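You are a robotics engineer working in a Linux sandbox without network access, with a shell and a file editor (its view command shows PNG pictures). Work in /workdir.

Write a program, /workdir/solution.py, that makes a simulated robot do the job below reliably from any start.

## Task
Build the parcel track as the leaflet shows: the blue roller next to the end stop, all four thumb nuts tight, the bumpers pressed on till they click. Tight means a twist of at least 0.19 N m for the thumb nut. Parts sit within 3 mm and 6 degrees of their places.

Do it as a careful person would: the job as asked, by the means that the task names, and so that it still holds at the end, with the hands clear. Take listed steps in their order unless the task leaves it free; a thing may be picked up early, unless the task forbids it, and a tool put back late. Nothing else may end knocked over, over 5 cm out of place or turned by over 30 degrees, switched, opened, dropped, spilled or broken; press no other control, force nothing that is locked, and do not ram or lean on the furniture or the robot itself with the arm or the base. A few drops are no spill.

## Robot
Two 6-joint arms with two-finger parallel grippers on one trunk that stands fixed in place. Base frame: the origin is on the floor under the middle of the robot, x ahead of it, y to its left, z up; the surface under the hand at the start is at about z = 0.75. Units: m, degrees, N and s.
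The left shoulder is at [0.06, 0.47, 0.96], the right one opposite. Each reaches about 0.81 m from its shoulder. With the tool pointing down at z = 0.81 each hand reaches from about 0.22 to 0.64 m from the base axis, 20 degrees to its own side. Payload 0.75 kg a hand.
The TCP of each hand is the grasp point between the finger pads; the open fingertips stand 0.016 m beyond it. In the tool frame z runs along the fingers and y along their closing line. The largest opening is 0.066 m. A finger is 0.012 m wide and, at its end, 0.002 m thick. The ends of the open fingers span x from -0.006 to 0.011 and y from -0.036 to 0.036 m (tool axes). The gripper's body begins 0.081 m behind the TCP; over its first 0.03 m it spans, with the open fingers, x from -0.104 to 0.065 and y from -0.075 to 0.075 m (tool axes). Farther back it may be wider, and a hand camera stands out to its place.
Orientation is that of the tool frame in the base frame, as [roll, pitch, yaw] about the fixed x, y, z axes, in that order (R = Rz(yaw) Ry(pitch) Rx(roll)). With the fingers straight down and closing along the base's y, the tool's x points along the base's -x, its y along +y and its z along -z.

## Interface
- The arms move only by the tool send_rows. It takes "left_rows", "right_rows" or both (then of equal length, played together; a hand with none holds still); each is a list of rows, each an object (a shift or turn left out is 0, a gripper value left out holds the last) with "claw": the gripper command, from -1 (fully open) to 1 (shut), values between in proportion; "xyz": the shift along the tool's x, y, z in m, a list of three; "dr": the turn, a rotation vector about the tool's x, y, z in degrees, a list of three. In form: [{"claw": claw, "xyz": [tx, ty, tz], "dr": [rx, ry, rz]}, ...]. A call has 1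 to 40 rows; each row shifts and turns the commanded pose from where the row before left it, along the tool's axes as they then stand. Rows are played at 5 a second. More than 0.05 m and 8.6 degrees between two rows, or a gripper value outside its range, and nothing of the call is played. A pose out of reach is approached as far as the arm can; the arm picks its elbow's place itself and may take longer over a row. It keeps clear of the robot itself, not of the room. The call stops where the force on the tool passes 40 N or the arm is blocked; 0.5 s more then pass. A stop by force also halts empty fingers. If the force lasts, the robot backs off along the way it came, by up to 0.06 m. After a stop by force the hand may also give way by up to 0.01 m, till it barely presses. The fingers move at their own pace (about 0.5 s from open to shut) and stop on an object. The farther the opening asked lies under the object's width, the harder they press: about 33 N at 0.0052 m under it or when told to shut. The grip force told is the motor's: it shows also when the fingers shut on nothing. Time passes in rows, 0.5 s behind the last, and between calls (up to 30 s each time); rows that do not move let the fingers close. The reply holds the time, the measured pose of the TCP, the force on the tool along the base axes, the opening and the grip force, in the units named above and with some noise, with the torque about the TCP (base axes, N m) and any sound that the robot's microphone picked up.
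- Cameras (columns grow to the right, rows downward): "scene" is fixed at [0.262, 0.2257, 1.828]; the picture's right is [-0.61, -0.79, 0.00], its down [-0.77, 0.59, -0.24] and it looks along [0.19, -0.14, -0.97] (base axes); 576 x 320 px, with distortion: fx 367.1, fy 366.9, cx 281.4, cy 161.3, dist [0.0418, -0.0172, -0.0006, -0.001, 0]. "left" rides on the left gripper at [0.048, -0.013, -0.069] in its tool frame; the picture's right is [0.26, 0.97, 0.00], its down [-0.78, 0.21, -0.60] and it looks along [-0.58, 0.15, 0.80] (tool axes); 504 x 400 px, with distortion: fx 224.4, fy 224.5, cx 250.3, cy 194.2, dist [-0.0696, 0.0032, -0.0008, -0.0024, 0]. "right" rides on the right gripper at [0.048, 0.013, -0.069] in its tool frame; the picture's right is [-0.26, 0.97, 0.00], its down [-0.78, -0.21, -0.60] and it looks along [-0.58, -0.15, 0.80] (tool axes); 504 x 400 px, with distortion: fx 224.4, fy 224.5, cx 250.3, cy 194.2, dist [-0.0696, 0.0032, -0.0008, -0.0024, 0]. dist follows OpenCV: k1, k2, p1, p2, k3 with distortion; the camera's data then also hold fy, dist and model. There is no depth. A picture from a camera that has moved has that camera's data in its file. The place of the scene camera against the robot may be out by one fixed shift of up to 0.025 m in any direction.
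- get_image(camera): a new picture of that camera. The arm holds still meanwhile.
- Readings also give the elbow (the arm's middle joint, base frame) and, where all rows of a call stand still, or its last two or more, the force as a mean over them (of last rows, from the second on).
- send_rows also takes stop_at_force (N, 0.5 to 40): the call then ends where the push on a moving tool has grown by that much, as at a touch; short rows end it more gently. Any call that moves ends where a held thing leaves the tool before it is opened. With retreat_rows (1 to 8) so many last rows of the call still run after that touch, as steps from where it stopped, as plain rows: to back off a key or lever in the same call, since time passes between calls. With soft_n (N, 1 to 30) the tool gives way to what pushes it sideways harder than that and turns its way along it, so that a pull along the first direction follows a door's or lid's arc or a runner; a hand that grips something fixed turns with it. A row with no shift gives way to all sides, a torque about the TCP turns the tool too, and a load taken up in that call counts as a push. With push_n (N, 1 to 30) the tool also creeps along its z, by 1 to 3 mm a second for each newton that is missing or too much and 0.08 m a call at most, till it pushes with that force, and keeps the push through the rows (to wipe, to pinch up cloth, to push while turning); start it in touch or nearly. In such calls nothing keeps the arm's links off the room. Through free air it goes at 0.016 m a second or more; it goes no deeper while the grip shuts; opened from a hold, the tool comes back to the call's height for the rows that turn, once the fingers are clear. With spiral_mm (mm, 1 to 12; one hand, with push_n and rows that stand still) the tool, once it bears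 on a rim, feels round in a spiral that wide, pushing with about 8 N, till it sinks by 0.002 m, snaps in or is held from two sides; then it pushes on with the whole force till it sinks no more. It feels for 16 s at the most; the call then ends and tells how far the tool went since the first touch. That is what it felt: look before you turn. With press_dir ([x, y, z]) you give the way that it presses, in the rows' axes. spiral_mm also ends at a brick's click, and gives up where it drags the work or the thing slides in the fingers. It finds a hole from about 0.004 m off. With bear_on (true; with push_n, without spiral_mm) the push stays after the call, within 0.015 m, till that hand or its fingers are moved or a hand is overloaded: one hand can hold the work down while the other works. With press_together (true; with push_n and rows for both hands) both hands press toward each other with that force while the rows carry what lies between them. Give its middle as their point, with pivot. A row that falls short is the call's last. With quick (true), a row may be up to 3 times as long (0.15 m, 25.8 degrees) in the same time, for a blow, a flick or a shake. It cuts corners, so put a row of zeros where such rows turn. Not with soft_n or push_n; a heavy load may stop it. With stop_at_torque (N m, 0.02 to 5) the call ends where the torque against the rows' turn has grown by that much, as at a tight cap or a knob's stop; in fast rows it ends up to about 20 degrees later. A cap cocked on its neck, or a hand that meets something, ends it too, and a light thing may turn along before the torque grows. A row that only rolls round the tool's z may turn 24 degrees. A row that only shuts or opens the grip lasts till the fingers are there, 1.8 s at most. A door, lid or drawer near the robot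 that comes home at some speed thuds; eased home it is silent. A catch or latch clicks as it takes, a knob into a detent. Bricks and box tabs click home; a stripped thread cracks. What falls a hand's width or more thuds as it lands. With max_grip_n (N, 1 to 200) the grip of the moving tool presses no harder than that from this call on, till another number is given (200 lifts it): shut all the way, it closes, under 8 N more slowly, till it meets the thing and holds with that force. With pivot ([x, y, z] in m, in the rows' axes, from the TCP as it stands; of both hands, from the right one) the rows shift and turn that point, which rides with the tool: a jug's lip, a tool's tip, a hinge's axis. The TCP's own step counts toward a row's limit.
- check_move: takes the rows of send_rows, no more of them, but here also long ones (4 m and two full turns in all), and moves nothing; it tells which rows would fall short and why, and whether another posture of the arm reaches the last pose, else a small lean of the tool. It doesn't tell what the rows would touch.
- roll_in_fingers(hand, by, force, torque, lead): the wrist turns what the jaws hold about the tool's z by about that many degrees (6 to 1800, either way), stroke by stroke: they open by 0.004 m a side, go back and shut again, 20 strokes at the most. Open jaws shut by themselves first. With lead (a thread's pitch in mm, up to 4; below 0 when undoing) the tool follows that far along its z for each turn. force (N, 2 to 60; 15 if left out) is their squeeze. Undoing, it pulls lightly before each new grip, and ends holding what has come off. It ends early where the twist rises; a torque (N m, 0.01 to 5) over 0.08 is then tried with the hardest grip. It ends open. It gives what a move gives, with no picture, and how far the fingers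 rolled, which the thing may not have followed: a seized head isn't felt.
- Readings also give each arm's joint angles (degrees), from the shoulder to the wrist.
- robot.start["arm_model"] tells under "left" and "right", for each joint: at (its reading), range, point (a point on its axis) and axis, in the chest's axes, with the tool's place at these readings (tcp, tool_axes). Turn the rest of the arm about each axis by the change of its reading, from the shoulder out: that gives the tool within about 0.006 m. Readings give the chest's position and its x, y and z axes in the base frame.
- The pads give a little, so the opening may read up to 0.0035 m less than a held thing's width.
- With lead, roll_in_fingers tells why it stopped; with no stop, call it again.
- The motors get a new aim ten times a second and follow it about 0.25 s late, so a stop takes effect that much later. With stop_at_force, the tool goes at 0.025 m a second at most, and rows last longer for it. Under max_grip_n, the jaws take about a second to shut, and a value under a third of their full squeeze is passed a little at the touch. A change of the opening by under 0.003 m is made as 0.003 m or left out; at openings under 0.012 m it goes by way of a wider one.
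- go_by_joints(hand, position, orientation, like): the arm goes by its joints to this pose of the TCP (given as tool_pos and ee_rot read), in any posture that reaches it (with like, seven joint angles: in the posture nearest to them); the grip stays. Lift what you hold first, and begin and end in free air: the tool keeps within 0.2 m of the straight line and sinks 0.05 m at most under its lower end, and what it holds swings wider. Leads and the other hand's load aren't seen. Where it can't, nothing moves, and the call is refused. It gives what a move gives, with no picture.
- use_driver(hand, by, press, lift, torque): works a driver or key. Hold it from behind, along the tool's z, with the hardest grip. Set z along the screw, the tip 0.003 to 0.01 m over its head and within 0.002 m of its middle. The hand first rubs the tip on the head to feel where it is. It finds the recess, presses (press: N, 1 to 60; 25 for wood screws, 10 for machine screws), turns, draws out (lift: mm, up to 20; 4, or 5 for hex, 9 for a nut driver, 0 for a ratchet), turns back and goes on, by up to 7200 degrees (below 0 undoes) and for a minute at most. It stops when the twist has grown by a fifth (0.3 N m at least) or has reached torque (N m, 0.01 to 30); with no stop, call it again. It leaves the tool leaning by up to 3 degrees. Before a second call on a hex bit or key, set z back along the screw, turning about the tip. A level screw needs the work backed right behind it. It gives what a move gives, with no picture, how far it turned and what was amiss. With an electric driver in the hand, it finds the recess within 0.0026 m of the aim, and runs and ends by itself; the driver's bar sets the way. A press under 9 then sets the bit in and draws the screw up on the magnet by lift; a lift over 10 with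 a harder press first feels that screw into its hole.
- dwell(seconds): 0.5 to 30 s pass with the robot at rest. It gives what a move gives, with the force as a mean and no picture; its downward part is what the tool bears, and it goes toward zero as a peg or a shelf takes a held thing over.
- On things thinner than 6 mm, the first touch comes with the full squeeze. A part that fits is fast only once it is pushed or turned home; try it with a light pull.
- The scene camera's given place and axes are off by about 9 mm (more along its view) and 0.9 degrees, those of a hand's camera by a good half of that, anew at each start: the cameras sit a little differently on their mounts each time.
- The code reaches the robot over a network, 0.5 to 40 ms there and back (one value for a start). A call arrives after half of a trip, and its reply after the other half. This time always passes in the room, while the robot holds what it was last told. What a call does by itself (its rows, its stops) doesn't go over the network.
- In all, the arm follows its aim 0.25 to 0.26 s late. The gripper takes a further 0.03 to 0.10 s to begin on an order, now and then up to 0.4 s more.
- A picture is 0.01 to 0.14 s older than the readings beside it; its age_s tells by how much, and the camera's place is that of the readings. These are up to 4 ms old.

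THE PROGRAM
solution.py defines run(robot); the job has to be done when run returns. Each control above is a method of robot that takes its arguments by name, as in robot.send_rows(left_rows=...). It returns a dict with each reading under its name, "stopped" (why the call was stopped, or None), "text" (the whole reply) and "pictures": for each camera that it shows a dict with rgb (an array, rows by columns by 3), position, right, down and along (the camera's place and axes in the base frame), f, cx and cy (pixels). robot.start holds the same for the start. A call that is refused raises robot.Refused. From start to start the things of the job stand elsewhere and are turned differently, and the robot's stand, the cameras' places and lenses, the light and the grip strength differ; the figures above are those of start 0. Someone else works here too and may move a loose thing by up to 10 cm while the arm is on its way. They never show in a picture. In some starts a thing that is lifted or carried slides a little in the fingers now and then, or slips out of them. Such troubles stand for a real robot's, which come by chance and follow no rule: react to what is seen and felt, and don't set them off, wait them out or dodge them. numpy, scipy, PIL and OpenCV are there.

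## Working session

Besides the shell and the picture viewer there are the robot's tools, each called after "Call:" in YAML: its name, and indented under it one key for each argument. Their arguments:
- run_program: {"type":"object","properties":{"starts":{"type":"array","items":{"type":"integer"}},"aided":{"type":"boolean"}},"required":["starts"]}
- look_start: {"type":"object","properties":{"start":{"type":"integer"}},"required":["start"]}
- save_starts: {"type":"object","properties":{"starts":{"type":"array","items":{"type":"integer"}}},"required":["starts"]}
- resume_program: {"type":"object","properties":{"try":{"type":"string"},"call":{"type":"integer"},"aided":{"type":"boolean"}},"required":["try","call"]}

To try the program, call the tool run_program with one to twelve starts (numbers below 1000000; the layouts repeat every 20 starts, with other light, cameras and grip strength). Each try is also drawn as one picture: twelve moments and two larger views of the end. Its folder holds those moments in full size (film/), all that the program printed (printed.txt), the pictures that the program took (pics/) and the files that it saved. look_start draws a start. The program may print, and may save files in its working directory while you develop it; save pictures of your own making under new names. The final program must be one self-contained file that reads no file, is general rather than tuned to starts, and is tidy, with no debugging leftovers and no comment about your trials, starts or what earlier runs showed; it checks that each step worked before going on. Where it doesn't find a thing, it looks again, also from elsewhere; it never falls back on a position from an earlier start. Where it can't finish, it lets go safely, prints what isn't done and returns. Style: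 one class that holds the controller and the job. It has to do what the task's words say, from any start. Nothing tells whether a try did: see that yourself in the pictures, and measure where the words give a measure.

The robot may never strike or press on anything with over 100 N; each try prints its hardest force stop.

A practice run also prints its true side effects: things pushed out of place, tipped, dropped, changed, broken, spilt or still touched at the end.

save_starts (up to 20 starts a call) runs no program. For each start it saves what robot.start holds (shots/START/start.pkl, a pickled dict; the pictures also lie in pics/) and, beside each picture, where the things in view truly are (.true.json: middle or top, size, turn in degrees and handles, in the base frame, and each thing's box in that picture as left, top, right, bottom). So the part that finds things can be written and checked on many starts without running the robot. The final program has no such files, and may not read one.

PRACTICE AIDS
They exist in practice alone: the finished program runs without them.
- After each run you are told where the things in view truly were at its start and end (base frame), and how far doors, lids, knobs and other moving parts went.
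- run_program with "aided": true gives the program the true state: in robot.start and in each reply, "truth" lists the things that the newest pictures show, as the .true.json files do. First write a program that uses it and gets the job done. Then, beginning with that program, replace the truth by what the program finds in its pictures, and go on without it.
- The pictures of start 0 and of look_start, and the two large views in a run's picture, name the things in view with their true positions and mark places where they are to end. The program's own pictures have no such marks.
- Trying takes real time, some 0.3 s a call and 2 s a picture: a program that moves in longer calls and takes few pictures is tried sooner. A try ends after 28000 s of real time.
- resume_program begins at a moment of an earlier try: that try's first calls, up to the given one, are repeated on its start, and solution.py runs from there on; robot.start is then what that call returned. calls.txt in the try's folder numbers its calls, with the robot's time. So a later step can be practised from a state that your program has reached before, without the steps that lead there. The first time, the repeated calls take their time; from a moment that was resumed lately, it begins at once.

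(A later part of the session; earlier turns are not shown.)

```bash
cd /workdir && cat src/b_arm.py src/d_parts.py
```

```text
# ---------------------------------------------------------------- arm

HANDS = ("left", "right")
SIDE = {"left": 1, "right": -1}
SENSE = {"left": np.array([-1, 1, 1, -1, 1, -1]), "right": np.ones(6)}
UPPER_ARM, FOREARM, WRIST = np.array([0.05955, 0, 0.3]), 0.3, 0.1998
REACH, STRAIGHTEST, STRAIGHT = 0.6015, np.radians(25.2), 11.2
TRUNK_FRONT, TRUNK_TOP = 0.179, 0.84
DOWN = np.diag([-1.0, 1.0, -1.0])
JOINT_RANGE = np.radians([[-100, -60, 14, -150, 6, -168], [100, 68, 160, 150, 120, 168]])
STIFFNESS = np.array([100, 265, 227, 20, 40, 15.0])
DEAD_ZONE = np.radians([0.03, 0.03, 0.05, 0.1, 0.07, 0.15])


def other(hand):
    return HANDS[hand == HANDS[0]]


def shoulder(hand):
    return pose((0.06, 0.47 * SIDE[hand], 0.96))


def claw_for(opening):
    return float(np.clip(1 - opening / 0.033, -1, 1))


def about_y(angle):
    c, s = np.cos(angle), np.sin(angle)
    return np.array([[c, 0, s], [0, 1, 0], [-s, 0, c]])


def about_z(angle):
    c, s = np.cos(angle), np.sin(angle)
    return np.array([[c, -s, 0], [s, c, 0], [0, 0, 1]])


def chain(q):
    """The tool's pose from the shoulder, and the twist that each joint gives it."""
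    upper = about_z(q[0]) @ about_y(q[1])
    fore = upper @ about_y(q[2]) @ about_z(q[3])
    tool = fore @ about_y(q[4]) @ about_z(q[5])
    elbow = upper @ UPPER_ARM
    wrist = elbow + FOREARM * fore[:, 2]
    tip = wrist + WRIST * tool[:, 2]
    axes = np.array([EZ, upper[:, 1], upper[:, 1], fore[:, 2], fore[:, 1], tool[:, 2]])
    levers = np.array([tip, tip, tip - elbow, tip - wrist, tip - wrist, tip - wrist])
    return pose(tip, tool), np.vstack([np.cross(axes, levers).T, axes.T])


def joints_for(T):
    """Joint angles for a tool pose given from the shoulder, elbow up; None where it is out of reach."""
    w = T[:3, 3] - WRIST * T[:3, 2]
    upper, crook = np.linalg.norm(UPPER_ARM), np.arctan2(UPPER_ARM[0], UPPER_ARM[2])
    cosine = (w @ w - upper ** 2 - FOREARM ** 2) / (2 * upper * FOREARM)
    if w @ w > REACH ** 2 or cosine < -1:
        return None
    bend = np.arccos(cosine)
    waist = np.arctan2(w[1], w[0])
    lift = np.arctan2(np.hypot(w[0], w[1]), w[2]) - np.arctan2(FOREARM * np.sin(bend), upper + FOREARM * cosine)
    M = (about_z(waist) @ about_y(lift + bend)).T @ T[:3, :3]
    return np.array([waist, lift - crook, bend + crook, np.arctan2(M[1, 2], M[0, 2]),
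                     np.arccos(np.clip(M[2, 2], -1, 1)), np.arctan2(M[2, 1], -M[2, 0])])


def friction_band(q):
    """How far each joint rests from its command after it has risen (first row) and fallen (second row)."""
    load = -chain(q)[1][2]
    return np.radians([(-0.11, -0.4, -0.3, -0.15, -0.13, -0.12) + load * (0, 1.45, 1.5, 4.5, 1.5, 0),
                       (0.14, 0.15, 0.0, 0.08, 0.12, 0.1) + load * (0, 3.5, 2.6, 4.5, 1.5, 0)])


def finger(side, opening):
    """One finger in the tool's frame; only the sharp outline near its tip counts as edges."""
    def placed(mm):
        return np.array(mm, float) / 1000 * (1, side, 1) + (0, side * opening / 2, 0)

    heel, toe, back = (-2.2, 0, 16), (7.1, 0, 16), (7.1, 3.1, 16)
    wedge = polyhedron(placed([heel, toe, back, (-2.2, 2, 16), (-25.5, 6.35, -50), (-25.5, 18, -50),
                               (15.65, 20.3, -25), (15.65, 5, -25), (12, 7, -50), (12, 24, -50)]), "robot", edges=False)
    lines = [placed(line) for line in ((heel, (-16.2, 3.8, -23.6)), (heel, toe), (back, (13.9, 16.9, -16.8)))]
    wedge["points"] = np.vstack([np.linspace(a, b, n)[1:-1] for (a, b), n in zip(lines, (42, 14, 42))])
    wedge["tangents"] = np.vstack([[unit(b - a)] * n for (a, b), n in zip(lines, (40, 12, 40))])
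    section = ((15.65, -25), (21.5, -42), (24, -50), (21, -58), (12, -85), (-24, -85), (-28, -58), (-25.5, -50))
    root = polyhedron(placed([(x, y, z) for x, z in section for y in (2 - z / 11, 20.3 if z > -30 else 27)]),
                      "robot", edges=False)
    return [wedge, root]


def palm(hand):
    """Finger rail, motor housing, the block on its back, and the hand camera on its bracket, in the tool's frame."""
    y = -13 * SIDE[hand]
    spans = [((-32, 28), (-75, 75), (-115, -81)), ((-36, 32), (-40, 40), (-200, -115)),
             ((-104, -36), (-27, 27), (-135, -81)), ((26, 52), (y - 6, y + 6), (-94, -78))]
    R = turn(EZ, -15 * SIDE[hand]) @ turn(EY, -37)
    camera = (48, y, -69) + np.array(list(itertools.product((-9, 9), (-9, 9), (-18, -0.5)))) @ R.T
    return ([box(*(np.array(span) / 1000), "robot", edges=False) for span in spans]
            + [polyhedron(camera / 1000, "robot", edges=False)])


FINGER_SKIN, PALM_SKIN = skin(finger(1, 0), 0.0035), {hand: skin(palm(hand), 0.008) for hand in HANDS}


# ---------------------------------------------------------------- the kit

# Colours of each material's top and flank in a picture whose mat is as bright as given here.
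PAINT = dict(mat=((100, 114, 110), (73, 76, 73)), table=((150, 142, 105), (100, 95, 70)),
             wood=((140, 110, 70), (95, 75, 48)), robot=((35, 35, 35), (30, 30, 30)),
             rail=((145, 153, 156), (65, 72, 73)), floor=((69, 75, 78), (32, 37, 36)),
             chrome=((190, 192, 192), (135, 138, 138)),
             steel=((185, 190, 190), (135, 140, 140)), peg=((130, 136, 134), (93, 97, 95)),
             black=((35, 38, 38), (35, 38, 38)), blue=((63, 107, 175), (38, 62, 100)),
             guide=((200, 170, 60), (125, 105, 35)), hole=((60, 50, 15), (60, 50, 15)),
             nut=((43, 45, 47), (36, 38, 40)), bore=((11, 12, 13), (11, 12, 13)),
             bumper=((194, 99, 45), (165, 84, 38)), stop=((155, 60, 51), (135, 50, 42)))

# The frame's origin is its middle at the height of the rails' tops; x runs across it and y along it.
MAT, MAT_TOP, RAIL_TOP = ((-0.25, 0.124), (-0.44, 0.44)), 0.758, 0.804
RAIL_X, STUD_Y, PEG_Y, STOP_Y = 0.076, 0.115, 0.184, -0.182
SLOT_Y = 0.046 * np.arange(3, -4, -1)
STUD_TOP, PEG_TOP, FLOOR, STOP_DEPTH, ROLLER_ENTRY = 0.0235, 0.017, -0.0365, 0.026, 0.021

# Heights over its seat at which a nut meets the stud and its thread, the thread's pitch, and the twist asked for.
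NUT_ENTRY, THREAD, PITCH, TIGHT = 0.0095, 0.006, 0.001, 0.19


def frame_solids():
    bottom, groove = MAT_TOP - RAIL_TOP, -0.012
    solids = [box((-0.068, 0.068), (-0.2, 0.2), (bottom, FLOOR), "floor")]
    for x in (-RAIL_X, RAIL_X):
        xs = (x - 0.008, x + 0.008)
        sides = [[(0.2, groove), (0.2, 0)]]
        for y in SLOT_Y:
            sides += [[(y + s * 0.0047, groove), (y + s * 0.0047, -0.004), (y + s * 0.0063, 0)] for s in (1, -1)]
        sides += [[(STOP_Y + s * 0.0036, groove), (STOP_Y + s * 0.0036, -0.003), (STOP_Y + s * 0.0055, 0)]
                  for s in (1, -1)] + [[(-0.2, groove), (-0.2, 0)]]
        solids += [polyhedron([(a, b, c) for a in xs for b, c in first + second], "rail")
                   for first, second in zip(sides[::2], sides[1::2])]
        solids += [box(xs, (-0.2, 0.2), (bottom, -STOP_DEPTH), "rail"),
                   box(xs, (STOP_Y + 0.0036, 0.2), (-STOP_DEPTH, groove), "rail"),
                   box(xs, (-0.2, STOP_Y - 0.0036), (-STOP_DEPTH, groove), "rail"),
                   box(np.sign(x) * np.array([0.0845, 0.087]), (STOP_Y - 0.012, STOP_Y + 0.012), (bottom, 0), "rail")]
        solids += [cylinder((x, y, 0), (x, y, STUD_TOP), 0.0025, "steel", step=0.0015) for y in (-STUD_Y, STUD_Y)]
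        solids.append(cylinder((x, PEG_Y, 0), (x, PEG_Y, PEG_TOP), 0.0037, "peg", rims=(0,), step=0.0015))
    return solids


def bench_solids():
    """Mat, table and the ledge behind them, in the axes that the frame has at first."""
    top = MAT_TOP - RAIL_TOP
    return [box(*MAT, (top - 0.008, top), "mat", edges=False),
            box((-0.272, 0.15), (-0.8, 0.8), (top - 0.05, top - 0.008), "table", edges=False),
            box((0.124, 0.133), (-0.44, 0.44), (top, top + 0.026), "wood", edges=False)]


def roller_solids(paint):
    return [cylinder((-0.0642, 0, 0), (0.0642, 0, 0), 0.013, paint, step=0.002),
            cylinder((-0.066, 0, 0), (0.066, 0, 0), 0.0108, paint, sides=False, step=0.001),
            cylinder((-0.0662, 0, 0), (0.0662, 0, 0), 0.0093, "black", sides=False, step=0.0015),
            cylinder((-0.0828, 0, 0), (0.0828, 0, 0), 0.0039, "chrome", step=0.0015)]


def bore(x, top, radius, paint):
    return cylinder((x, 0, top - 0.002), (x, 0, top + 0.00005), radius, paint, rims=(1,), sides=False, step=0.001)


# Each part has its origin in its middle, its length along x and its width, between the fingers, along y.
# It looks the same when turned about spins, and counts as found where its template matches with that score.
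KINDS = dict(
    steel=dict(title="steel roller",
               solids=roller_solids("chrome"), count=6, size=(0.166, 0.026, 0.026), spins=EX, score=0.48),
    blue=dict(title="blue roller",
              solids=roller_solids("blue"), count=1, size=(0.166, 0.026, 0.026), spins=EX, score=0.48),
    stop=dict(title="end stop",
              solids=[box((-0.0824, 0.0824), (-0.0024, 0.0024), (-0.0304, 0.0304), "stop")],
              count=1, size=(0.166, 0.006, 0.062), spins=None, score=0.55),
    guide=dict(title="side guide",
               solids=[box((-0.155, 0.155), (-0.0075, 0.0075), (-0.007, 0.007), "guide")]
               + [bore(x, 0.007, 0.0037, "hole") for x in (-STUD_Y, STUD_Y)],
               count=2, size=(0.31, 0.015, 0.014), spins=None, score=0.48),
    nut=dict(title="thumb nut",
             solids=[cylinder((0, 0, -0.003), (0, 0, 0.008), 0.0126, "nut", step=0.001),
                     cylinder((0, 0, -0.0035), (0, 0, 0.009), 0.0116, "nut", sides=False, step=0.001),
                     cylinder((0, 0, -0.009), (0, 0, -0.0035), 0.0065, "wood", rims=(0,), step=0.001),
                     bore(0, 0.009, 0.0032, "bore")],
             count=4, size=(0.025, 0.025, 0.018), spins=EZ, score=0.78),
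    bumper=dict(title="bumper",
                solids=[cylinder((0, 0, -0.01), (0, 0, 0.008), 0.0139, "bumper", step=0.001),
                        cylinder((0, 0, -0.011), (0, 0, 0.01), 0.012, "bumper", sides=False, step=0.001),
                        cylinder((0, 0, 0.01), (0, 0, 0.011), 0.008, "bumper", rims=(1,), sides=False, step=0.001)],
                count=2, size=(0.028, 0.028, 0.022), spins=EZ, score=0.78))


def variants(kind, step=1.0):
    """Turns that leave a part looking the same and that a grasp may make use of."""
    if kind in ("nut", "bumper"):
        return [pose(rotation=turn(EZ, a)) for a in np.arange(0, 360, 10 * step)]
    rolls = np.arange(-36, 37, 4 * step) if kind in ("steel", "blue") else [0]
    return [pose(rotation=turn(EZ, a) @ turn(EX, b)) for a in (0, 180) for b in rolls]


def grasp(kind, lean, offset=0.0, roll=0.0):
    """The tool's pose on a part: leaning along it, offset from its middle and rolled about its length."""
    height, depth, lowest = dict(steel=(0, 0.007, -0.008), blue=(0, 0.007, -0.008), stop=(0.021, 0.008, 0.011),
                                 guide=(0, 0.005, -0.0045), nut=(0.003, 0.007, -0.005),
                                 bumper=(0.002, 0.008, -0.006))[kind]
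    if roll:
        depth, lowest = 0.008, -1
    R = turn(EY, -lean) @ DOWN
    T = pose((offset, 0, height) - R @ (0.0025, 0, 0.016 - depth), R)
    T[2, 3] += max(0, lowest - carry(T, [(-0.0022, 0, 0.016), (0.0071, 0, 0.016)])[:, 2].min())
    return pose(rotation=turn(EX, roll)) @ T


def level(T, kind):
    """The pose of a part that lies flat, with the heading and place that T has."""
    heading = np.arctan2(T[1, 0], T[0, 0]) if kind not in ("nut", "bumper") else 0.0
    return pose(T[:3, 3], about_z(heading))
```

```bash
cd /workdir && cat src/e_core.py
```

```text
# ---------------------------------------------------------------- controller and job

SLACK = np.radians([0.1, 0.15, 0.2, 0.35, 0.3, 0.35])
SLIP, SHOVE = spread((5, 0.5, 4), (1, 8, 1)), spread((6, 6, 0.2), (0.2, 0.2, 5))
ASKEW, SIZE_DOUBT = spread((3, 3, 7), 3), 0.02
LINE_OF_SIGHT = unit((-0.3, 0, 1))
CELL, MARGINS = 0.0015, (0.0015, 0.003, 0.006, 0.012)
MAP_CORNER, MAP_SHAPE = np.array([0.0, -0.75]), (680, 1000)


class ParcelTrack:
    """Builds the parcel track.

    One Kalman filter holds the errors of both arms and of all cameras together with the poses of the frame and
    the parts; every picture is matched against the parts' edges and refines it. The arms are driven joint by
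    joint with their friction allowed for. A step that fails raises RuntimeError."""

    def __init__(self, robot):
        self.robot = robot
        self.bodies, self.cov = {}, np.zeros((0, 0))
        self.q, self.aim, self.command, self.opening, self.claw, self.mount = {}, {}, {}, {}, {}, {}
        self.bias = {hand: np.zeros((2, 6)) for hand in HANDS}
        self.held, self.adrift = dict.fromkeys(HANDS), dict.fromkeys(HANDS, False)
        self.heard, self.mirages, self.frame_seen = "", [], False
        self.read(robot.start)
        for hand in HANDS:
            given = make_view(robot.start["pictures"][hand])["given"]
            self.mount[hand] = inverse(self.reading(robot.start, hand)) @ given
            self.add(hand + " base", None, shoulder(hand), spread(2, 0.3))
            self.add(hand, hand + " base", None, np.diag(np.r_[np.radians([1.5, 1.5, 1.5, 3, 2, 3.5]), SLACK] ** 2), offset=np.zeros(12))
            self.add(hand + " camera", hand, self.mount[hand], spread(4.5, 0.4))
            self.claw[hand] = -1.0
        self.add("scene camera", None, make_view(robot.start["pictures"]["scene"])["given"], spread(12, 0.8))
        self.add("frame", None, pose((0.55, 0, RAIL_TOP)), np.zeros((6, 6)), solids=frame_solids())
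        self.add("bench", None, self.where("frame"), np.zeros((6, 6)), solids=bench_solids())

    # ------------------------------------------------------------ where things are

    def add(self, name, parent, T, cov, **more):
        span = slice(len(self.cov), len(self.cov) + len(cov))
        self.cov = block_diag(self.cov, cov)
        self.bodies[name] = dict(parent=parent, pose=T, span=span, **more)

    def put(self, name, parent, T, mm, degrees, axes=np.eye(3)):
        """Forget what was known of a part; it is now at T on parent, give or take so much along the axes."""
        body, P = self.bodies[name], self.where(parent)
        cov = spread(mm, degrees, P[:3, :3].T @ axes)
        spins = KINDS[body["kind"]]["spins"] if "kind" in body else None
        if spins is not None:
            axis = P[:3, :3].T @ T[:3, :3] @ spins
            keep = block_diag(np.eye(3), np.eye(3) - np.outer(axis, axis))
            cov = keep @ cov @ keep
        self.cov[body["span"]] = self.cov[:, body["span"]] = 0
        self.cov[body["span"], body["span"]] = cov
        body.update(parent=parent, pose=inverse(P) @ T)

    def locate(self, name):
        """A body's pose in the room, and how the filter's errors move it."""
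        if name is None:
            return np.eye(4), np.zeros((6, len(self.cov)))
        body = self.bodies[name]
        P, G = self.locate(body["parent"])
        local, own = body["pose"], np.eye(6)
        if name in HANDS:
            local, J = chain(self.q[name] + self.offset(name))
            own = np.hstack([J, J])
        T = P @ local
        G = lever(T[:3, 3] - P[:3, 3]) @ G
        G[:, body["span"]] += block_diag(P[:3, :3], P[:3, :3]) @ own
        return T, G

    def where(self, name):
        return self.locate(name)[0]

    def offset(self, hand):
        return self.bodies[hand]["offset"].reshape(2, 6).sum(0)

    def tool_at(self, hand, q):
        return self.bodies[hand + " base"]["pose"] @ chain(q + self.offset(hand))[0]

    def solve(self, hand, T):
        """The joint readings at which the tool truly is at T, or None."""
        q = joints_for(inverse(self.bodies[hand + " base"]["pose"]) @ T)
        if q is not None:
            q = q - self.offset(hand)
            if (q > JOINT_RANGE[0]).all() and (q < JOINT_RANGE[1]).all():
                return q

    def reach(self, hand, T, slack=0.004):
        """The joint readings for T or, where that is just out of reach, for a pose a little nearer."""
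        inward = unit((shoulder(hand)[:3, 3] - T[:3, 3] + WRIST * T[:3, 2]) * (1, 1, 0))
        for shift in np.linspace(0, slack, 26):
            q = self.solve(hand, pose(shift * inward) @ T)
            if q is not None:
                return q
        raise RuntimeError(f"the {hand} arm cannot reach there")

    def parts(self, *kinds):
        return [name for name, body in self.bodies.items()
                if body.get("kind") in (kinds or KINDS) and not body.get("lost")]

    def round(self, name):
        return KINDS[self.bodies[name]["kind"]]["spins"] is EZ

    def ends(self, name):
        """The two points of a part, in its own axes, at which it meets the frame."""
        return np.outer((-1, 1), EX) * min(STUD_Y, KINDS[self.bodies[name]["kind"]]["size"][0] / 2)

    def things(self, without=()):
        names = [name for name in ["frame"] + self.parts() if name not in without]
        return [(self.bodies[name]["solids"], self.where(name)) for name in names]

    def gripper(self, hand):
        return finger(1, self.opening[hand]) + finger(-1, self.opening[hand]) + palm(hand)

    def jostle(self):
        """The frame stands loose, so that work on it may have moved it a little."""
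        span = self.bodies["frame"]["span"]
        self.cov[span, span] += spread((0.4, 0.4, 0), (0, 0, 0.12))

    # ------------------------------------------------------------ seeing

    def picture(self, eye):
        """A new picture, with a mask over what the grippers hide."""
        view = make_view(self.robot.get_image(camera=eye)["pictures"][eye])
        if eye in HANDS:
            self.follow(eye, self.q[eye], view["given"] @ inverse(self.mount[eye]))
        view.update(name=eye + " camera", grippers=[(self.gripper(hand), self.where(hand)) for hand in HANDS])
        view["blind"] = view["robot"] = silhouette(view, self.where(view["name"]), view["grippers"], 4)
        return view

    def setting(self, view, name):
        """All else that may show around a body in a picture."""
        view["blind"] = view["robot"] * (self.bodies[name]["parent"] not in HANDS)
        return self.things([name]) + [(self.bodies["bench"]["solids"], self.where("bench"))] + view["grippers"]

    def measure(self, view, name, least=0.4, doubt=None, solids=None, others=None):
        """Match a body's edges in a picture and let the filter learn from it; tells the share that matched.

        doubt is the covariance of a slip or shove, which is believed only where it explains more edges."""
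        (camera, Gc), (T, Gt), body = self.locate(view["name"]), self.locate(name), self.bodies[name]
        H, span = Gt - lever(T[:3, 3] - camera[:3, 3]) @ Gc, body["span"]
        prior = H @ self.cov @ H.T + spread(0.15, 0.05)
        targets, others, shifted = [(solids or body["solids"], T)], others or self.setting(view, name), False
        fit = align(view, camera, targets, others, T[:3, 3], prior)
        if doubt is not None:
            wide = prior + H[:, span] @ doubt @ H[:, span].T
            rival = align(view, camera, targets, others, T[:3, 3], wide)
            shifted = rival["share"] > fit["share"] + 0.12 and rival["count"] > fit["count"] + 6
            fit, prior = (rival, wide) if shifted else (fit, prior)
        view.update(fit=fit, shifted=shifted)
        if fit["share"] < least or fit["count"] < 14:
            return 0.0
        if shifted:
            self.cov[span, span] += doubt
        ray = fit["middle"] - camera[:3, 3]
        self.learn(H, prior, fit, np.r_[ray, 0, 0, 0] * SIZE_DOUBT * ("kind" in body))
        return fit["share"]

    def learn(self, H, prior, fit, unsure):
        """Update the filter from a fit that may be off by some multiple of the twist unsure."""
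        information, sureness = fit["information"], np.linalg.inv(prior)
        evidence = (sureness + information) @ fit["twist"]
        discount = np.eye(6) - np.outer(information @ unsure, unsure) / (1 + unsure @ information @ unsure)
        after = np.linalg.inv(sureness + discount @ information)
        gain = self.cov @ H.T @ sureness
        self.cov -= gain @ (prior - after) @ gain.T
        self.cov = (self.cov + self.cov.T) / 2
        change = gain @ after @ discount @ evidence
        for body in self.bodies.values():
            if "offset" in body:
                body["offset"] += change[body["span"]]
            else:
                body["pose"] = motion(change[body["span"]], body["pose"][:3, 3]) @ body["pose"]

    def trace(self, view, name):
        """Look for a long part's ends all along its line, and take it to be there if they show clearly better."""
        body, camera, others = self.bodies[name], self.where(view["name"]), self.setting(view, name)
        best, first = (0.0, 0.0), view["fit"]
        for shift in np.arange(-9, 10) * 0.012:
            T = self.where(name) @ pose(shift * EX)
            fit = align(view, camera, [(body["solids"], T)], others, T[:3, 3], spread((5, 1, 1), 0.4, T[:3, :3]), 200)
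            if (fit["share"] > max(0.45, first["share"] + 0.1) and fit["ends"] > max(0.35, first["ends"] + 0.2)
                    and fit["count"] > 1.1 * first["count"] + 4):
                best = max(best, (fit["share"] + fit["ends"], shift + fit["twist"][:3] @ T[:3, 0]))
        if abs(best[1]) > 0.004:
            body["pose"] = body["pose"] @ pose(best[1] * EX)
            self.cov[body["span"], body["span"]] += spread((5, 0, 0), 0, body["pose"][:3, :3])
            return self.measure(view, name)

    def look(self, eye, name, wary=True):
        """Take a picture and measure the frame and a part in it; tells how well the part matched."""
        view = self.picture(eye)
        self.measure(view, "frame")
        self.frame_seen |= view["fit"]["share"] > 0.33
        share = self.measure(view, name, doubt=None if not wary else SLIP if name in self.held.values() else SHOVE)
        if wary and self.held[eye] != name and not self.round(name) and view["fit"]["ends"] < 0.4:
            share = self.trace(view, name) or share
            share = share if view["fit"]["ends"] > 0.2 else min(share, 0.45)
        return share

    # ------------------------------------------------------------ moving

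    @staticmethod
    def reading(reply, hand):
        return pose(reply[hand + "_tool_pos"],
                    Rotation.from_euler("xyz", reply[hand + "_ee_rot"], degrees=True).as_matrix())

    def follow(self, hand, q, T):
        """Take over joint readings, sharpened by the finer reading T of the tool's pose."""
        tool, J = chain(q)
        weight = np.array([1 / 0.00012] * 3 + [1 / 0.0007] * 3)
        miss = difference(inverse(shoulder(hand)) @ T, tool)
        q = q + np.linalg.lstsq(np.vstack([J * weight[:, None], np.eye(6) / 0.0007]),
                                np.r_[miss * weight, np.zeros(6)], rcond=None)[0]
        if hand in self.bodies:
            body = self.bodies[hand]
            slack = slice(body["span"].start + 6, body["span"].stop)
            fade = np.exp(-np.linalg.norm(q - self.q[hand]) / np.radians(40))
            body["offset"][6:] *= fade
            self.cov[slack] *= fade
            self.cov[:, slack] *= fade
            self.cov[slack, slack] += (1 - fade ** 2) * np.diag(SLACK ** 2)
        self.q[hand] = q

    def read(self, reply):
        for hand in HANDS:
            q = np.radians(np.delete(reply[hand + "_joint angles"], 2)) * SENSE[hand]
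            self.follow(hand, q, self.reading(reply, hand))
            self.opening[hand] = reply[hand + "_opening"]
        self.last = reply
        self.heard += "".join(line for line in reply["text"].lower().splitlines() if "heard" in line)

    def band(self, hand, q):
        return friction_band(q) + self.bias[hand]

    def jump(self, hand, q):
        """Go by joints, which also tells anew what the arm is commanded to."""
        aim = q - self.band(hand, q).mean(0)
        T = shoulder(hand) @ chain(aim)[0]
        self.read(self.robot.go_by_joints(
            hand=hand, position=T[:3, 3].tolist(), like=np.insert(np.degrees(aim) * SENSE[hand], 2, 0).tolist(),
            orientation=Rotation.from_matrix(T[:3, :3]).as_euler("xyz", degrees=True).tolist()))
        self.believe(hand, aim)
        self.adrift[hand] = False

    def believe(self, hand, aim):
        self.aim[hand], self.command[hand] = aim, chain(aim)[0]

    def send(self, hand, aims, claws=None, free=True):
        """Play joint commands as rows, one or more for each, rounded as the robot rounds them.

        Being stopped is a failure only where the way should have been free."""
        rows, aim, T = [], self.aim[hand], self.command[hand]
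        for goal, claw in zip(aims, claws or [None] * len(aims)):
            goal = np.r_[goal[:2], max(goal[2], STRAIGHTEST), goal[3:]]
            whole = difference(chain(goal)[0], chain(aim)[0])
            n = int(max(np.linalg.norm(whole[:3]) / 0.044, np.linalg.norm(whole[3:]) / 0.14)) + 1
            self.claw[hand] = float(self.claw[hand] if claw is None else claw)
            for aim in np.linspace(aim, goal, n + 1)[1:]:
                step = inverse(T) @ chain(aim)[0] if np.abs(whole).max() > 1e-9 else np.eye(4)
                xyz, dr = np.round(step[:3, 3], 4), np.round(np.degrees(rotvec(step[:3, :3])), 2)
                T = T @ motion(np.r_[xyz, np.radians(dr)])
                rows.append(dict(xyz=xyz.tolist(), dr=dr.tolist(), claw=self.claw[hand]))
        for first in range(0, len(rows), 40):
            self.read(self.robot.send_rows(**{hand + "_rows": rows[first:first + 40]}))
            self.adrift[hand] |= bool(self.last["stopped"]) or "out of reach" in self.last["text"]
            if self.last["stopped"]:
                self.believe(hand, self.q[hand])
                if free:
                    raise RuntimeError(f"the {hand} arm was stopped: {self.last['stopped']}")
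                return
        self.aim[hand], self.command[hand] = aim, T

    def lead(self, hand, path, start=None, aim=None):
        """Commands that drag the joints along a path against their friction, and the way each moved last."""
        at = self.q[hand] if start is None else start
        aim, way, aims = self.aim[hand] if aim is None else aim, np.zeros(6), []
        for q in path:
            moves = np.abs(q - at) > DEAD_ZONE
            turned = np.where(moves, np.sign(q - at), way)
            low, high = self.band(hand, q)
            lag = np.where(turned > 0, low, high)
            ready = np.where(turned != way, at - lag, aim)
            if len(path) > 1 and not aims and np.abs(ready - aim).max() > 0.004:
                aims.append(ready)
            at, way = np.where(moves, q, at), turned
            aim = np.where(way != 0, at - lag, aim)
            aims.append(aim)
        return aims, way

    def drive(self, hand, path, free=True, claw=None, pause=0):
        """Follow a path of joint readings, after so many rows' pause for the fingers. In free air, the miss tells
        the joints' friction or, once the robot has cut a command short, what the arm is commanded to."""
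        aims, way = self.lead(hand, path)
        aims = [self.aim[hand]] * pause + aims + aims[-1:]
        self.send(hand, aims, [claw] * len(aims), free)
        miss = (self.q[hand] - path[-1]) * (way != 0)
        if free and self.adrift[hand]:
            self.believe(hand, self.aim[hand] + 0.8 * miss)
        elif free and np.degrees(path[-1][2]) > STRAIGHT + 22:
            self.bias[hand] += np.clip(miss, -0.009, 0.009) * np.where(way > 0, [[0.3], [0.12]], [[0.12], [0.3]])
            self.bias[hand] = np.clip(self.bias[hand], -0.03, 0.03)

    def line(self, hand, A, B, step):
        """Joint readings along the straight way from pose A to pose B."""
        twist = difference(B, A)
        n = int(max(np.linalg.norm(twist[:3]), 0.2 * np.linalg.norm(twist[3:])) / step) + 1
        path = [self.solve(hand, motion(twist * s, A[:3, 3]) @ A) for s in np.arange(1, n) / n]
        return [q for q in path if q is not None] + [self.reach(hand, B)]

    def glide(self, hand, T, step=0.008, free=True, claw=None):
        self.drive(hand, self.line(hand, self.where(hand), T, step), free, claw)

    def miss(self, hand, T):
        """How far the fingers, or the ends of what they hold, are from where they would be with the tool at T."""
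        points, name = 0.03 * np.array([EX, -EX, EY, -EY]), self.held[hand]
        if name:
            points = carry(self.bodies[name]["pose"], self.ends(name))
        return np.linalg.norm((carry(T, points) - carry(self.where(hand), points)) * (1, 1, 0.3), axis=1).max()

    def settle(self, hand, T, tolerance=0.0012, tries=5):
        """Correct the tool's pose till it is at T."""
        for _ in range(tries):
            if self.miss(hand, T) > tolerance:
                self.glide(hand, T, 0.005)

    def press(self, hand, newtons):
        """Bear down on what the hand is blocked by, and ease what it feels of a sideways push."""
        felt = np.r_[self.last[hand + "_contact_force"], self.last[hand + "_torque"]]
        excess = (felt - np.r_[newtons * EZ, 0, 0, 0]) * (0.6, 0.6, 1, 0.3, 0.3, 0.3)
        aims = list(self.aim[hand] + np.outer((0.35, 0.7, 1, 1), chain(self.q[hand])[1].T @ excess / STIFFNESS))
        self.send(hand, aims, free=False)

    def relax(self, hand):
        """Stop bearing on anything, without moving."""
        self.send(hand, [self.q[hand] - self.band(hand, self.q[hand]).mean(0)] * 2, free=False)

    def comes_up(self, hand):
        """Whether the hand, with what it holds, follows a light pull upward."""
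        low = self.where(hand)[2, 3]
        self.glide(hand, raised(self.where(hand), 0.005), 0.003, free=False)
        return self.where(hand)[2, 3] > low + 0.002

    def jaws(self, hand, opening):
        self.send(hand, [self.aim[hand]] * 3, [claw_for(opening)] * 3)

    # ------------------------------------------------------------ keeping clear

    def relief(self, without=()):
        """Height maps of all that stands on the bench, grown by each of the margins."""
        without = [*without, *self.held.values()]
        behind = MAP_CORNER[0] + CELL * np.arange(MAP_SHAPE[0]) - self.where("bench")[0, 3]
        profile = np.interp(behind, [0.121, 0.122, 0.151, 0.153, 0.175, 0.28], [0, 0.027, 0.027, 0.105, 0.105, 0.4])
        heights = np.repeat(MAT_TOP + profile[:, None], MAP_SHAPE[1], 1).astype(np.float32)
        for solids, T in self.things(without):
            for solid in solids:
                cells = (carry(T, solid["hull"])[:, :2] - MAP_CORNER) / CELL
                (i, j), (k, m) = np.clip([cells.min(0), cells.max(0) + 2], 0, MAP_SHAPE).astype(int)
                spots = np.moveaxis(np.mgrid[i:k, j:m], 0, -1).reshape(-1, 2) * CELL + MAP_CORNER
                eye = np.r_[T[:2, 3], 100.0]
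                rays = np.c_[spots - eye[:2], np.full(len(spots), RAIL_TOP - 100)] / (100 - RAIL_TOP)
                tops = 100 - cast([([solid], T)], eye, rays)[0].reshape(k - i, m - j)
                heights[i:k, j:m] = np.maximum(heights[i:k, j:m], tops)
        return np.stack([cv2.dilate(heights, disc(round(margin / CELL))) + margin for margin in MARGINS], -1)

    @staticmethod
    def intrusion(relief, points):
        """How deep the points reach into each margin."""
        i, j = np.clip(np.round((points[:, :2] - MAP_CORNER) / CELL).astype(int), 0, np.subtract(MAP_SHAPE, 1)).T
        return np.maximum(relief[i, j] - points[:, 2:], 0).max(0)

    @staticmethod
    def fingers_skin(opening):
        one = FINGER_SKIN + (0, opening / 2, 0)
        return np.vstack([one, one * (1, -1, 1)])

    def effort(self, hand, T, relief=None, opening=0.066):
        """How awkward a tool pose is: stretched arm, strained wrist, tight space. Infinite where it won't do."""
        q = self.solve(hand, T)
        if q is None:
            return np.inf
        bend, roll, pitch, twist = np.degrees(q[2:]) - (STRAIGHT, 0, 0, 0)
        if bend < 19.5 or pitch < 12 or abs(twist) > 160 or abs(roll) > 135:
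            return np.inf
        cost = (max(0, 45 - bend) / 18) ** 2 + (max(0, 28 - bend) / 2.5) ** 2
        cost += (max(0, 40 - pitch) / 15) ** 2 + (twist / 140) ** 6 + (roll / 110) ** 4
        if T[0, 3] < TRUNK_FRONT + 0.16:
            points = carry(shoulder(hand) @ chain(q)[0], np.vstack([PALM_SKIN[hand], self.fingers_skin(opening)[::9]]))
            clearance = np.maximum(points[:, 0] - TRUNK_FRONT, points[:, 2] - TRUNK_TOP).min()
            cost += (max(0, 0.02 - clearance) / 0.008) ** 2 if clearance > -0.005 else np.inf
        if relief is not None:
            tips = self.intrusion(relief, carry(T, self.fingers_skin(opening)))
            body = self.intrusion(relief, carry(T, PALM_SKIN[hand]))
            if tips[0] > 0.0005 or body[1] > 0:
                return np.inf
            cost += np.minimum(tips / 0.003, 1) @ (0, 2, 0.4, 0) + np.minimum(body / 0.005, 1) @ (0, 0, 3, 1)
        return cost

    def travel(self, hand, T, claw=None):
        """Take the tool to T over everything in between, no higher than need be."""
        goal, start, relief, name = self.reach(hand, T, 0.01), self.where(hand), self.relief(), self.held[hand]
        cloud = [self.fingers_skin(self.opening[hand])[::2], PALM_SKIN[hand]]
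        if name:
            cloud.append(carry(self.bodies[name]["pose"], skin(self.bodies[name]["solids"], 0.005)))
        elif claw is not None:
            cloud.append(self.fingers_skin(0.033 * (1 - claw))[::2])
        cloud = np.vstack(cloud)

        def sweep(a, b):
            poses = [self.tool_at(hand, q) for q in np.linspace(a, b, 7)]
            size = sum(max(np.linalg.norm(d[:3]) / 0.03, np.linalg.norm(d[3:]) / 0.1)
                       for d in map(difference, poses[1:], poses))
            n = int(1.15 * size) + 2
            return [a + (b - a) * (s - np.sin(2 * np.pi * s) / 12) for s in np.arange(1, n + 1) / n]

        for height in min(start[2, 3], T[2, 3]) + np.arange(0, 0.3, 0.012):
            first, second = (self.reach(hand, raised(A, max(0, height - A[2, 3])), 0.1) for A in (start, T))
            depth = np.array([self.intrusion(relief, carry(self.tool_at(hand, q), cloud))
                              for q in np.linspace(first, second, 2 * len(sweep(first, second)) + 1)])
            short = np.abs(second - first).max() < 0.12
            if not depth[:, 2 if short else 3].any():
                corners = [self.q[hand], first, second, goal]
                legs = [sweep(a, b) for a, b in zip(corners, corners[1:]) if np.abs(b - a).max() > 0.002]
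                path = [q for leg in legs for q in leg + leg[-1:]] + [goal]
                return self.drive(hand, path, claw=claw)
        raise RuntimeError(f"the {hand} arm finds no free way")

    def home(self, hand):
        return pose((0.3, 0.56 * SIDE[hand], 0.95), turn(EZ, 15 * SIDE[hand]) @ DOWN)

    def at_home(self, hand):
        return np.linalg.norm(self.where(hand)[:3, 3] - self.home(hand)[:3, 3]) < 0.05

    def park(self, hand):
        if not self.at_home(hand):
            self.travel(hand, self.home(hand))
        if self.adrift[hand]:
            self.jump(hand, self.solve(hand, self.home(hand)))
```

```bash
cd /workdir && sed -n 1,250p src/f_job.py
```

```text
    # ------------------------------------------------------------ finding things

    def find_fingers(self, hand):
        """Find out how the hand camera sits against the fingers."""
        for attempt, opening in enumerate((0.066, 0.04, 0.066, 0.05, 0.066, 0.04)):
            if attempt in (2, 4):
                self.jump(hand, self.solve(hand, self.home(hand) @ pose(rotation=turn(EY, -12 * attempt))))
            self.jaws(hand, opening)
            view = self.picture(hand)
            backdrop = [([box((-9, 9), (-9, 9), (0.3, 0.4), "table", edges=False)], self.where(hand))]
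            tips = [finger(side, self.opening[hand])[0] for side in (1, -1)]
            share = self.measure(view, hand, 0.75, solids=tips, others=backdrop)
            if share and attempt % 2:
                return self.jaws(hand, 0.066)
        raise RuntimeError(f"the {hand} camera does not show its fingers")

    def gaze(self, hand, target, distance, heading, pitch):
        """The tool pose from which the hand camera looks at a point past the fingertips."""
        R = turn(EZ, heading) @ turn(EY, -pitch) @ DOWN
        return pose(target - R @ (self.mount[hand][:3, 3] + distance * LINE_OF_SIGHT), R)

    def find_frame(self):
        """Find the frame from above or, failing that, with a hand camera."""
        frame = self.bodies["frame"]
        for eye in ("scene", "scene", "left", "right"):
            if eye in HANDS:
                self.jump(eye, self.solve(eye, pose((0.36, 0.1 * SIDE[eye], 1.05), DOWN)))
            view = self.picture(eye)
            camera, region, found = self.where(view["name"]), ((0.35, 0.75), (-0.25, 0.25)), False
            for _, T in search(view, camera, frame["solids"], RAIL_TOP, region, range(-15, 16, 3), 0.004)[:3]:
                if not found:
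                    self.put("frame", None, T, (15, 15, 0.2), (0.05, 0.05, 1.5))
                    if not self.parts():
                        self.bodies["bench"]["pose"] = T
                    found = self.measure(view, "frame", 0.4)
            if eye in HANDS:
                self.jump(eye, self.solve(eye, self.home(eye)))
            if found:
                return
        raise RuntimeError("the frame is nowhere to be seen")

    def face(self, hand, target, distance, axis=EZ, without=()):
        """Point the hand camera at something, across a level axis if one is given, from where the arm is at ease
        and clear of the other hand. Tells the pose taken, which differs from those without, or None."""
        relief, tool, gripper = self.relief(), self.where(other(hand)), self.gripper(other(hand))
        cloud, options = np.vstack([self.fingers_skin(0.066)[::6], PALM_SKIN[hand][::2]]), []
        for more, heading, pitch in itertools.product(np.arange(5) * 0.03, range(-120, 121, 12), range(0, 61, 10)):
            T = self.gaze(hand, target, distance + more, heading, pitch)
            ray = T[:3, :3] @ LINE_OF_SIGHT
            if SIDE[hand] * ray[1] < 0.2 and all(ray @ U[:3, :3] @ LINE_OF_SIGHT < 0.9 for U in without):
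                cost = 30 * more + 9 * (ray[:2] @ axis[:2]) ** 2 + 25 * (ray[2] + 0.65) ** 2
                options.append((cost + self.effort(hand, T), T))
        for cost, T in sorted(options, key=cheapest):
            if np.isfinite(cost) and self.effort(hand, T, relief) < self.effort(hand, T) + 0.5:
                way = [self.tool_at(hand, q) for q in np.linspace(self.solve(hand, T), self.q[hand], 8)[:5]]
                if all(gap(gripper, carry(inverse(raised(tool, height)) @ U, cloud)) > 0.03
                       for U in way for height in (0, -0.04, 0.02)):
                    self.travel(hand, T, claw=-1)
                    return T

    def spot(self, view, kinds=tuple(KINDS), region=None):
        """Enter the parts of these kinds that show in a picture and that are not known yet."""
        from_above = view["name"] == "scene camera"
        xs, ys = self.where("bench")[:2, 3:] + ((-0.262, 0.11), MAT[1]) if region is None else region
        for kind in sorted(kinds, key=["stop", "guide", "blue", "steel", "bumper", "nut"].index):
            shape = KINDS[kind]
            if len(self.parts(kind)) == shape["count"]:
                continue
            yaws = [0] if shape["spins"] is EZ else range(0, 180, 5 if kind == "guide" else 10)
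            strips, around = (4, 0.1) if kind == "stop" else (1, 0.05)
            cuts, height = np.linspace(*ys, strips + 1), MAT_TOP + shape["size"][2] / 2
            hits = [hit for strip in zip(cuts, cuts[1:]) for hit in
                    search(view, self.where(view["name"]), shape["solids"], height, (xs, strip), yaws, 0.0025, around)]
            for score, T in sorted(hits, key=cheapest, reverse=True):
                if score < (shape["score"] if from_above else 0.45) or len(self.parts(kind)) == shape["count"]:
                    break
                refuted = any(k == kind and np.linalg.norm(T[:3, 3] - at) < 0.015 for k, at in self.mirages)
                if not (from_above and refuted) and not self.taken(kind, T):
                    name, least = self.enter(kind, T), 0.45 if from_above else 0.6
                    if kind != "steel" or not from_above:
                        self.measure(view, name, least)
                        self.bodies[name]["lost"] = view["fit"]["share"] < least or self.taken(kind, self.where(name), name)

    def taken(self, kind, T, itself=None):
        """Whether a part at T would lie where something else is known to be."""
        spine = carry(T, np.outer(np.linspace(-0.4, 0.4, 9), EX) * KINDS[kind]["size"][0])
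        for name in ["frame"] + [name for name in self.parts() if name != itself]:
            size = (0.168, 0.4) if name == "frame" else KINDS[self.bodies[name]["kind"]]["size"][:2]
            offsets = carry(inverse(level(self.where(name), "frame")), spine)[:, :2]
            if (np.abs(offsets) < np.array(size) / 2 + 0.006).all(1).any():
                return True
        return False

    def enter(self, kind, T):
        name = next((name for name, body in self.bodies.items() if body.get("kind") == kind and body["lost"]),
                    f"{kind} {len(self.parts(kind)) + 1}")
        if name not in self.bodies:
            self.add(name, None, T, np.zeros((6, 6)), kind=kind, solids=KINDS[kind]["solids"])
        self.bodies[name].update(lost=False, fitted=False)
        self.put(name, None, T, (4.5, 4.5, 0.3), (0.3, 0.3, 4))
        return name

    def learn_arm(self, hand):
        """Look at the frame from several sides, which tells the arm's errors."""
        F, side, seen = self.where("frame"), SIDE[hand], 0
        for x, y, distance, heading, pitch in ((-0.03, 0.03, 0.3, -15, 10), (-0.04, 0.08, 0.2, -55, 5),
                                               (-0.02, 0.1, 0.18, 10, 35), (-0.04, 0.02, 0.17, -45, 40),
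                                               (-0.06, 0.13, 0.16, -95, 25)):
            T = self.gaze(hand, carry(F, (x, side * y, 0)), distance, side * heading, pitch)
            while self.effort(hand, T) > 3 and T[0, 3] > 0.2:
                T = pose((-0.015, 0.008 * side, 0)) @ T
            if self.solve(hand, T) is not None:
                self.travel(hand, T)
                view = self.picture(hand)
                seen += bool(self.measure(view, "frame", 0.45))
        if seen < 2:
            raise RuntimeError(f"the {hand} camera cannot make out the frame")

    def prepare(self):
        for hand in HANDS:
            self.jump(hand, self.solve(hand, self.home(hand)))
        for hand in HANDS:
            self.find_fingers(hand)
        self.find_frame()
        for hand in HANDS[::-1]:
            self.learn_arm(hand)
            self.park(hand)
        self.bodies["bench"]["pose"] = self.where("frame")
        self.spot(self.picture("scene"))

    # ------------------------------------------------------------ picking and placing

    def grasps(self, kind, passing=False, roll=0):
        """Grasps to choose from, the easiest first; for passing a part on, only such as leave room on it."""
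        offsets = dict(stop=(0, 0.025, 0.05), guide=(0, 0.025, 0.045, 0.065), nut=(0,), bumper=(0,)).get(
            kind, (0, 0.012, 0.024, 0.036))
        rises = dict(steel=(0, 0.003), blue=(0, 0.003), nut=(0, 0.003, 0.006)).get(kind, (0,))
        leans = [*range(0, 45, 5), *np.arange(45, 59, 2.5)] if KINDS[kind]["spins"] is EZ else range(0, 51, 10)
        options = [((lean / 35) ** 2 + (offset / 0.03) ** 2 + rise / 0.003,
                    raised(grasp(kind, lean, -offset - (kind == "nut") * rise / 3, r), rise))
                   for lean in leans for offset in offsets for rise in rises for r in {roll, -roll}
                   if not passing or (lean >= 20 and offset >= offsets[2])]
        return sorted(options, key=cheapest)

    def room(self, kind, G=np.eye(4)):
        """The opening with which the fingers come to a part and leave it."""
        return self.width(kind, G) + (0.008 if KINDS[kind]["spins"] is EX else 0.011)

    @staticmethod
    def width(kind, G):
        """How wide a part is between the fingers of a grasp."""
        size = KINDS[kind]["size"]
        return size[1] if KINDS[kind]["spins"] is not None else size[1] * abs(G[1, 1]) + size[2] * abs(G[2, 1])

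    def stance(self, hand, kind, T, G, relief):
        """The least awkward way for a hand with grasp G to have a part at T: its effort, and the part's pose."""
        options, opening = [], self.room(kind, G)
        for S in variants(kind):
            cost = self.effort(hand, T @ S @ G, None, opening) + (np.arccos(np.clip(S[2, 2], -1, 1)) / 0.4) ** 2
            if np.isfinite(cost) and self.solve(hand, T @ S @ raised(G, 0.035)) is not None:
                options.append((cost, T @ S))
        best = (np.inf, None)
        for cost, U in sorted(options, key=cheapest):
            if cost < best[0]:
                cost += self.effort(hand, U @ G, relief, opening) - self.effort(hand, U @ G, None, opening)
                best = min(best, (cost, U), key=cheapest)
        return best

    def plan(self, hand, name, places, **which):
        """The best grasp for having a part at all of these places: its effort, itself, and the part's first pose."""
        kind, relief, best = self.bodies[name]["kind"], self.relief([name]), (np.inf, None, None)
        for cost, G in self.grasps(kind, **which):
            for T in places[::-1]:
                if cost < best[0]:
                    more, U = self.stance(hand, kind, T, G, relief)
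                    cost += more
            if cost < best[0]:
                best = (cost, G, U)
        return best

    def lying(self, name):
        return level(self.where(name), self.bodies[name]["kind"])

    def axis(self, name):
        """The direction of a long part's length, or of a round part's bore."""
        return self.where(name)[:3, 2 if KINDS[self.bodies[name]["kind"]]["spins"] is EZ else 0]

    def holds(self, hand, name):
        width = self.width(self.bodies[name]["kind"], inverse(self.where(name)) @ self.where(hand))
        return width - 0.0045 < self.opening[hand] < width + 0.003

    def grip(self, hand, name, G, back):
        """From a look at a part, close in on it along back and take it with grasp G."""
        opening = self.room(self.bodies[name]["kind"], G)
        self.glide(hand, self.where(name) @ pose(0.022 * back) @ G, claw=claw_for(opening))
        self.settle(hand, self.where(name) @ pose(0.022 * back) @ G, 0.0015)
        self.glide(hand, self.where(name) @ G, 0.005)
        self.settle(hand, self.where(name) @ G, 0.0012, 3)
        self.jaws(hand, 0)
        if not self.holds(hand, name):
            if self.opening[hand] < 0.002 and self.bodies[name]["parent"] is None:
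                self.mirages.append((self.bodies[name]["kind"], self.where(name)[:3, 3]))
            self.jaws(hand, opening)
            self.glide(hand, self.where(name) @ pose(0.035 * back) @ G)
            raise RuntimeError(f"the grip on {name} failed")

    def seize(self, hand, name, G, U):
        """Go to a part that is at U, look at it, from the side too if it shows badly, and shut the fingers on it."""
        body, poses = self.bodies[name], []
        body["pose"] = inverse(self.where(body["parent"])) @ U
        self.travel(hand, U @ raised(G, 0.035), claw=-1)
        seen = self.look(hand, name)
        while seen < 0.5 and len(poses) < 2:
            T = self.face(hand, self.where(name)[:3, 3], 0.16, self.axis(name), poses)
            if T is None:
                break
            poses.append(T)
            seen = max(seen, self.look(hand, name))
        if not seen:
            body["lost"] = True
            self.mirages.append((body["kind"], U[:3, 3]))
            raise RuntimeError(f"{name} is not where it was")
        if self.miss(hand, self.where(name) @ raised(G, 0.035)) > 0.012:
            self.travel(hand, self.where(name) @ raised(G, 0.035))
            self.look(hand, name)
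        self.grip(hand, name, G, EZ)

    def pick(self, hand, name, G, U):
        if self.bodies[name]["parent"] is None:
            self.bodies[name]["rest"] = U
        self.seize(hand, name, G, U)
        self.attach(hand, name)
        self.glide(hand, raised(self.where(hand), 0.03))

    def meeting(self, giver, name, grip, G):
        """Where a long part can pass from grasp grip to the other hand's grasp G: the effort, the part's pose,
        and the turn between the two hands' ideas of its axes."""
        kind, relief, best = self.bodies[name]["kind"], self.relief([name]), (np.inf, None, None)
        facing = turn(EZ, 180 * (G[0, 3] * grip[0, 3] > 0))
        cloud = np.vstack([self.fingers_skin(0.066), self.fingers_skin(self.room(kind, G)), PALM_SKIN[other(giver)]])
        gripper = finger(1, self.width(kind, grip)) + finger(-1, self.width(kind, grip)) + palm(giver)
        spins = []
        for spin in range(-80, 81, 10) if KINDS[kind]["spins"] is EX else [0]:
            S = pose(rotation=facing @ turn(EX, spin))
            clearance = min(gap(gripper, carry(inverse(grip) @ S @ G @ pose((0, 0, -back)), cloud))
                            for back in (0, 0.02, 0.04))
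            spins += [(max(0, 0.025 - clearance) / 0.005, S)] * int(clearance > 0.008)
        surface = skin(KINDS[kind]["solids"], 0.008)
        for yaw, y, height, x, roll in itertools.product((0, -20, 20), (0, -0.07, 0.07), (0.05, 0.07, 0.09),
                                                         (0.13, 0.17, 0.22), range(-50, 51, 10)):
```

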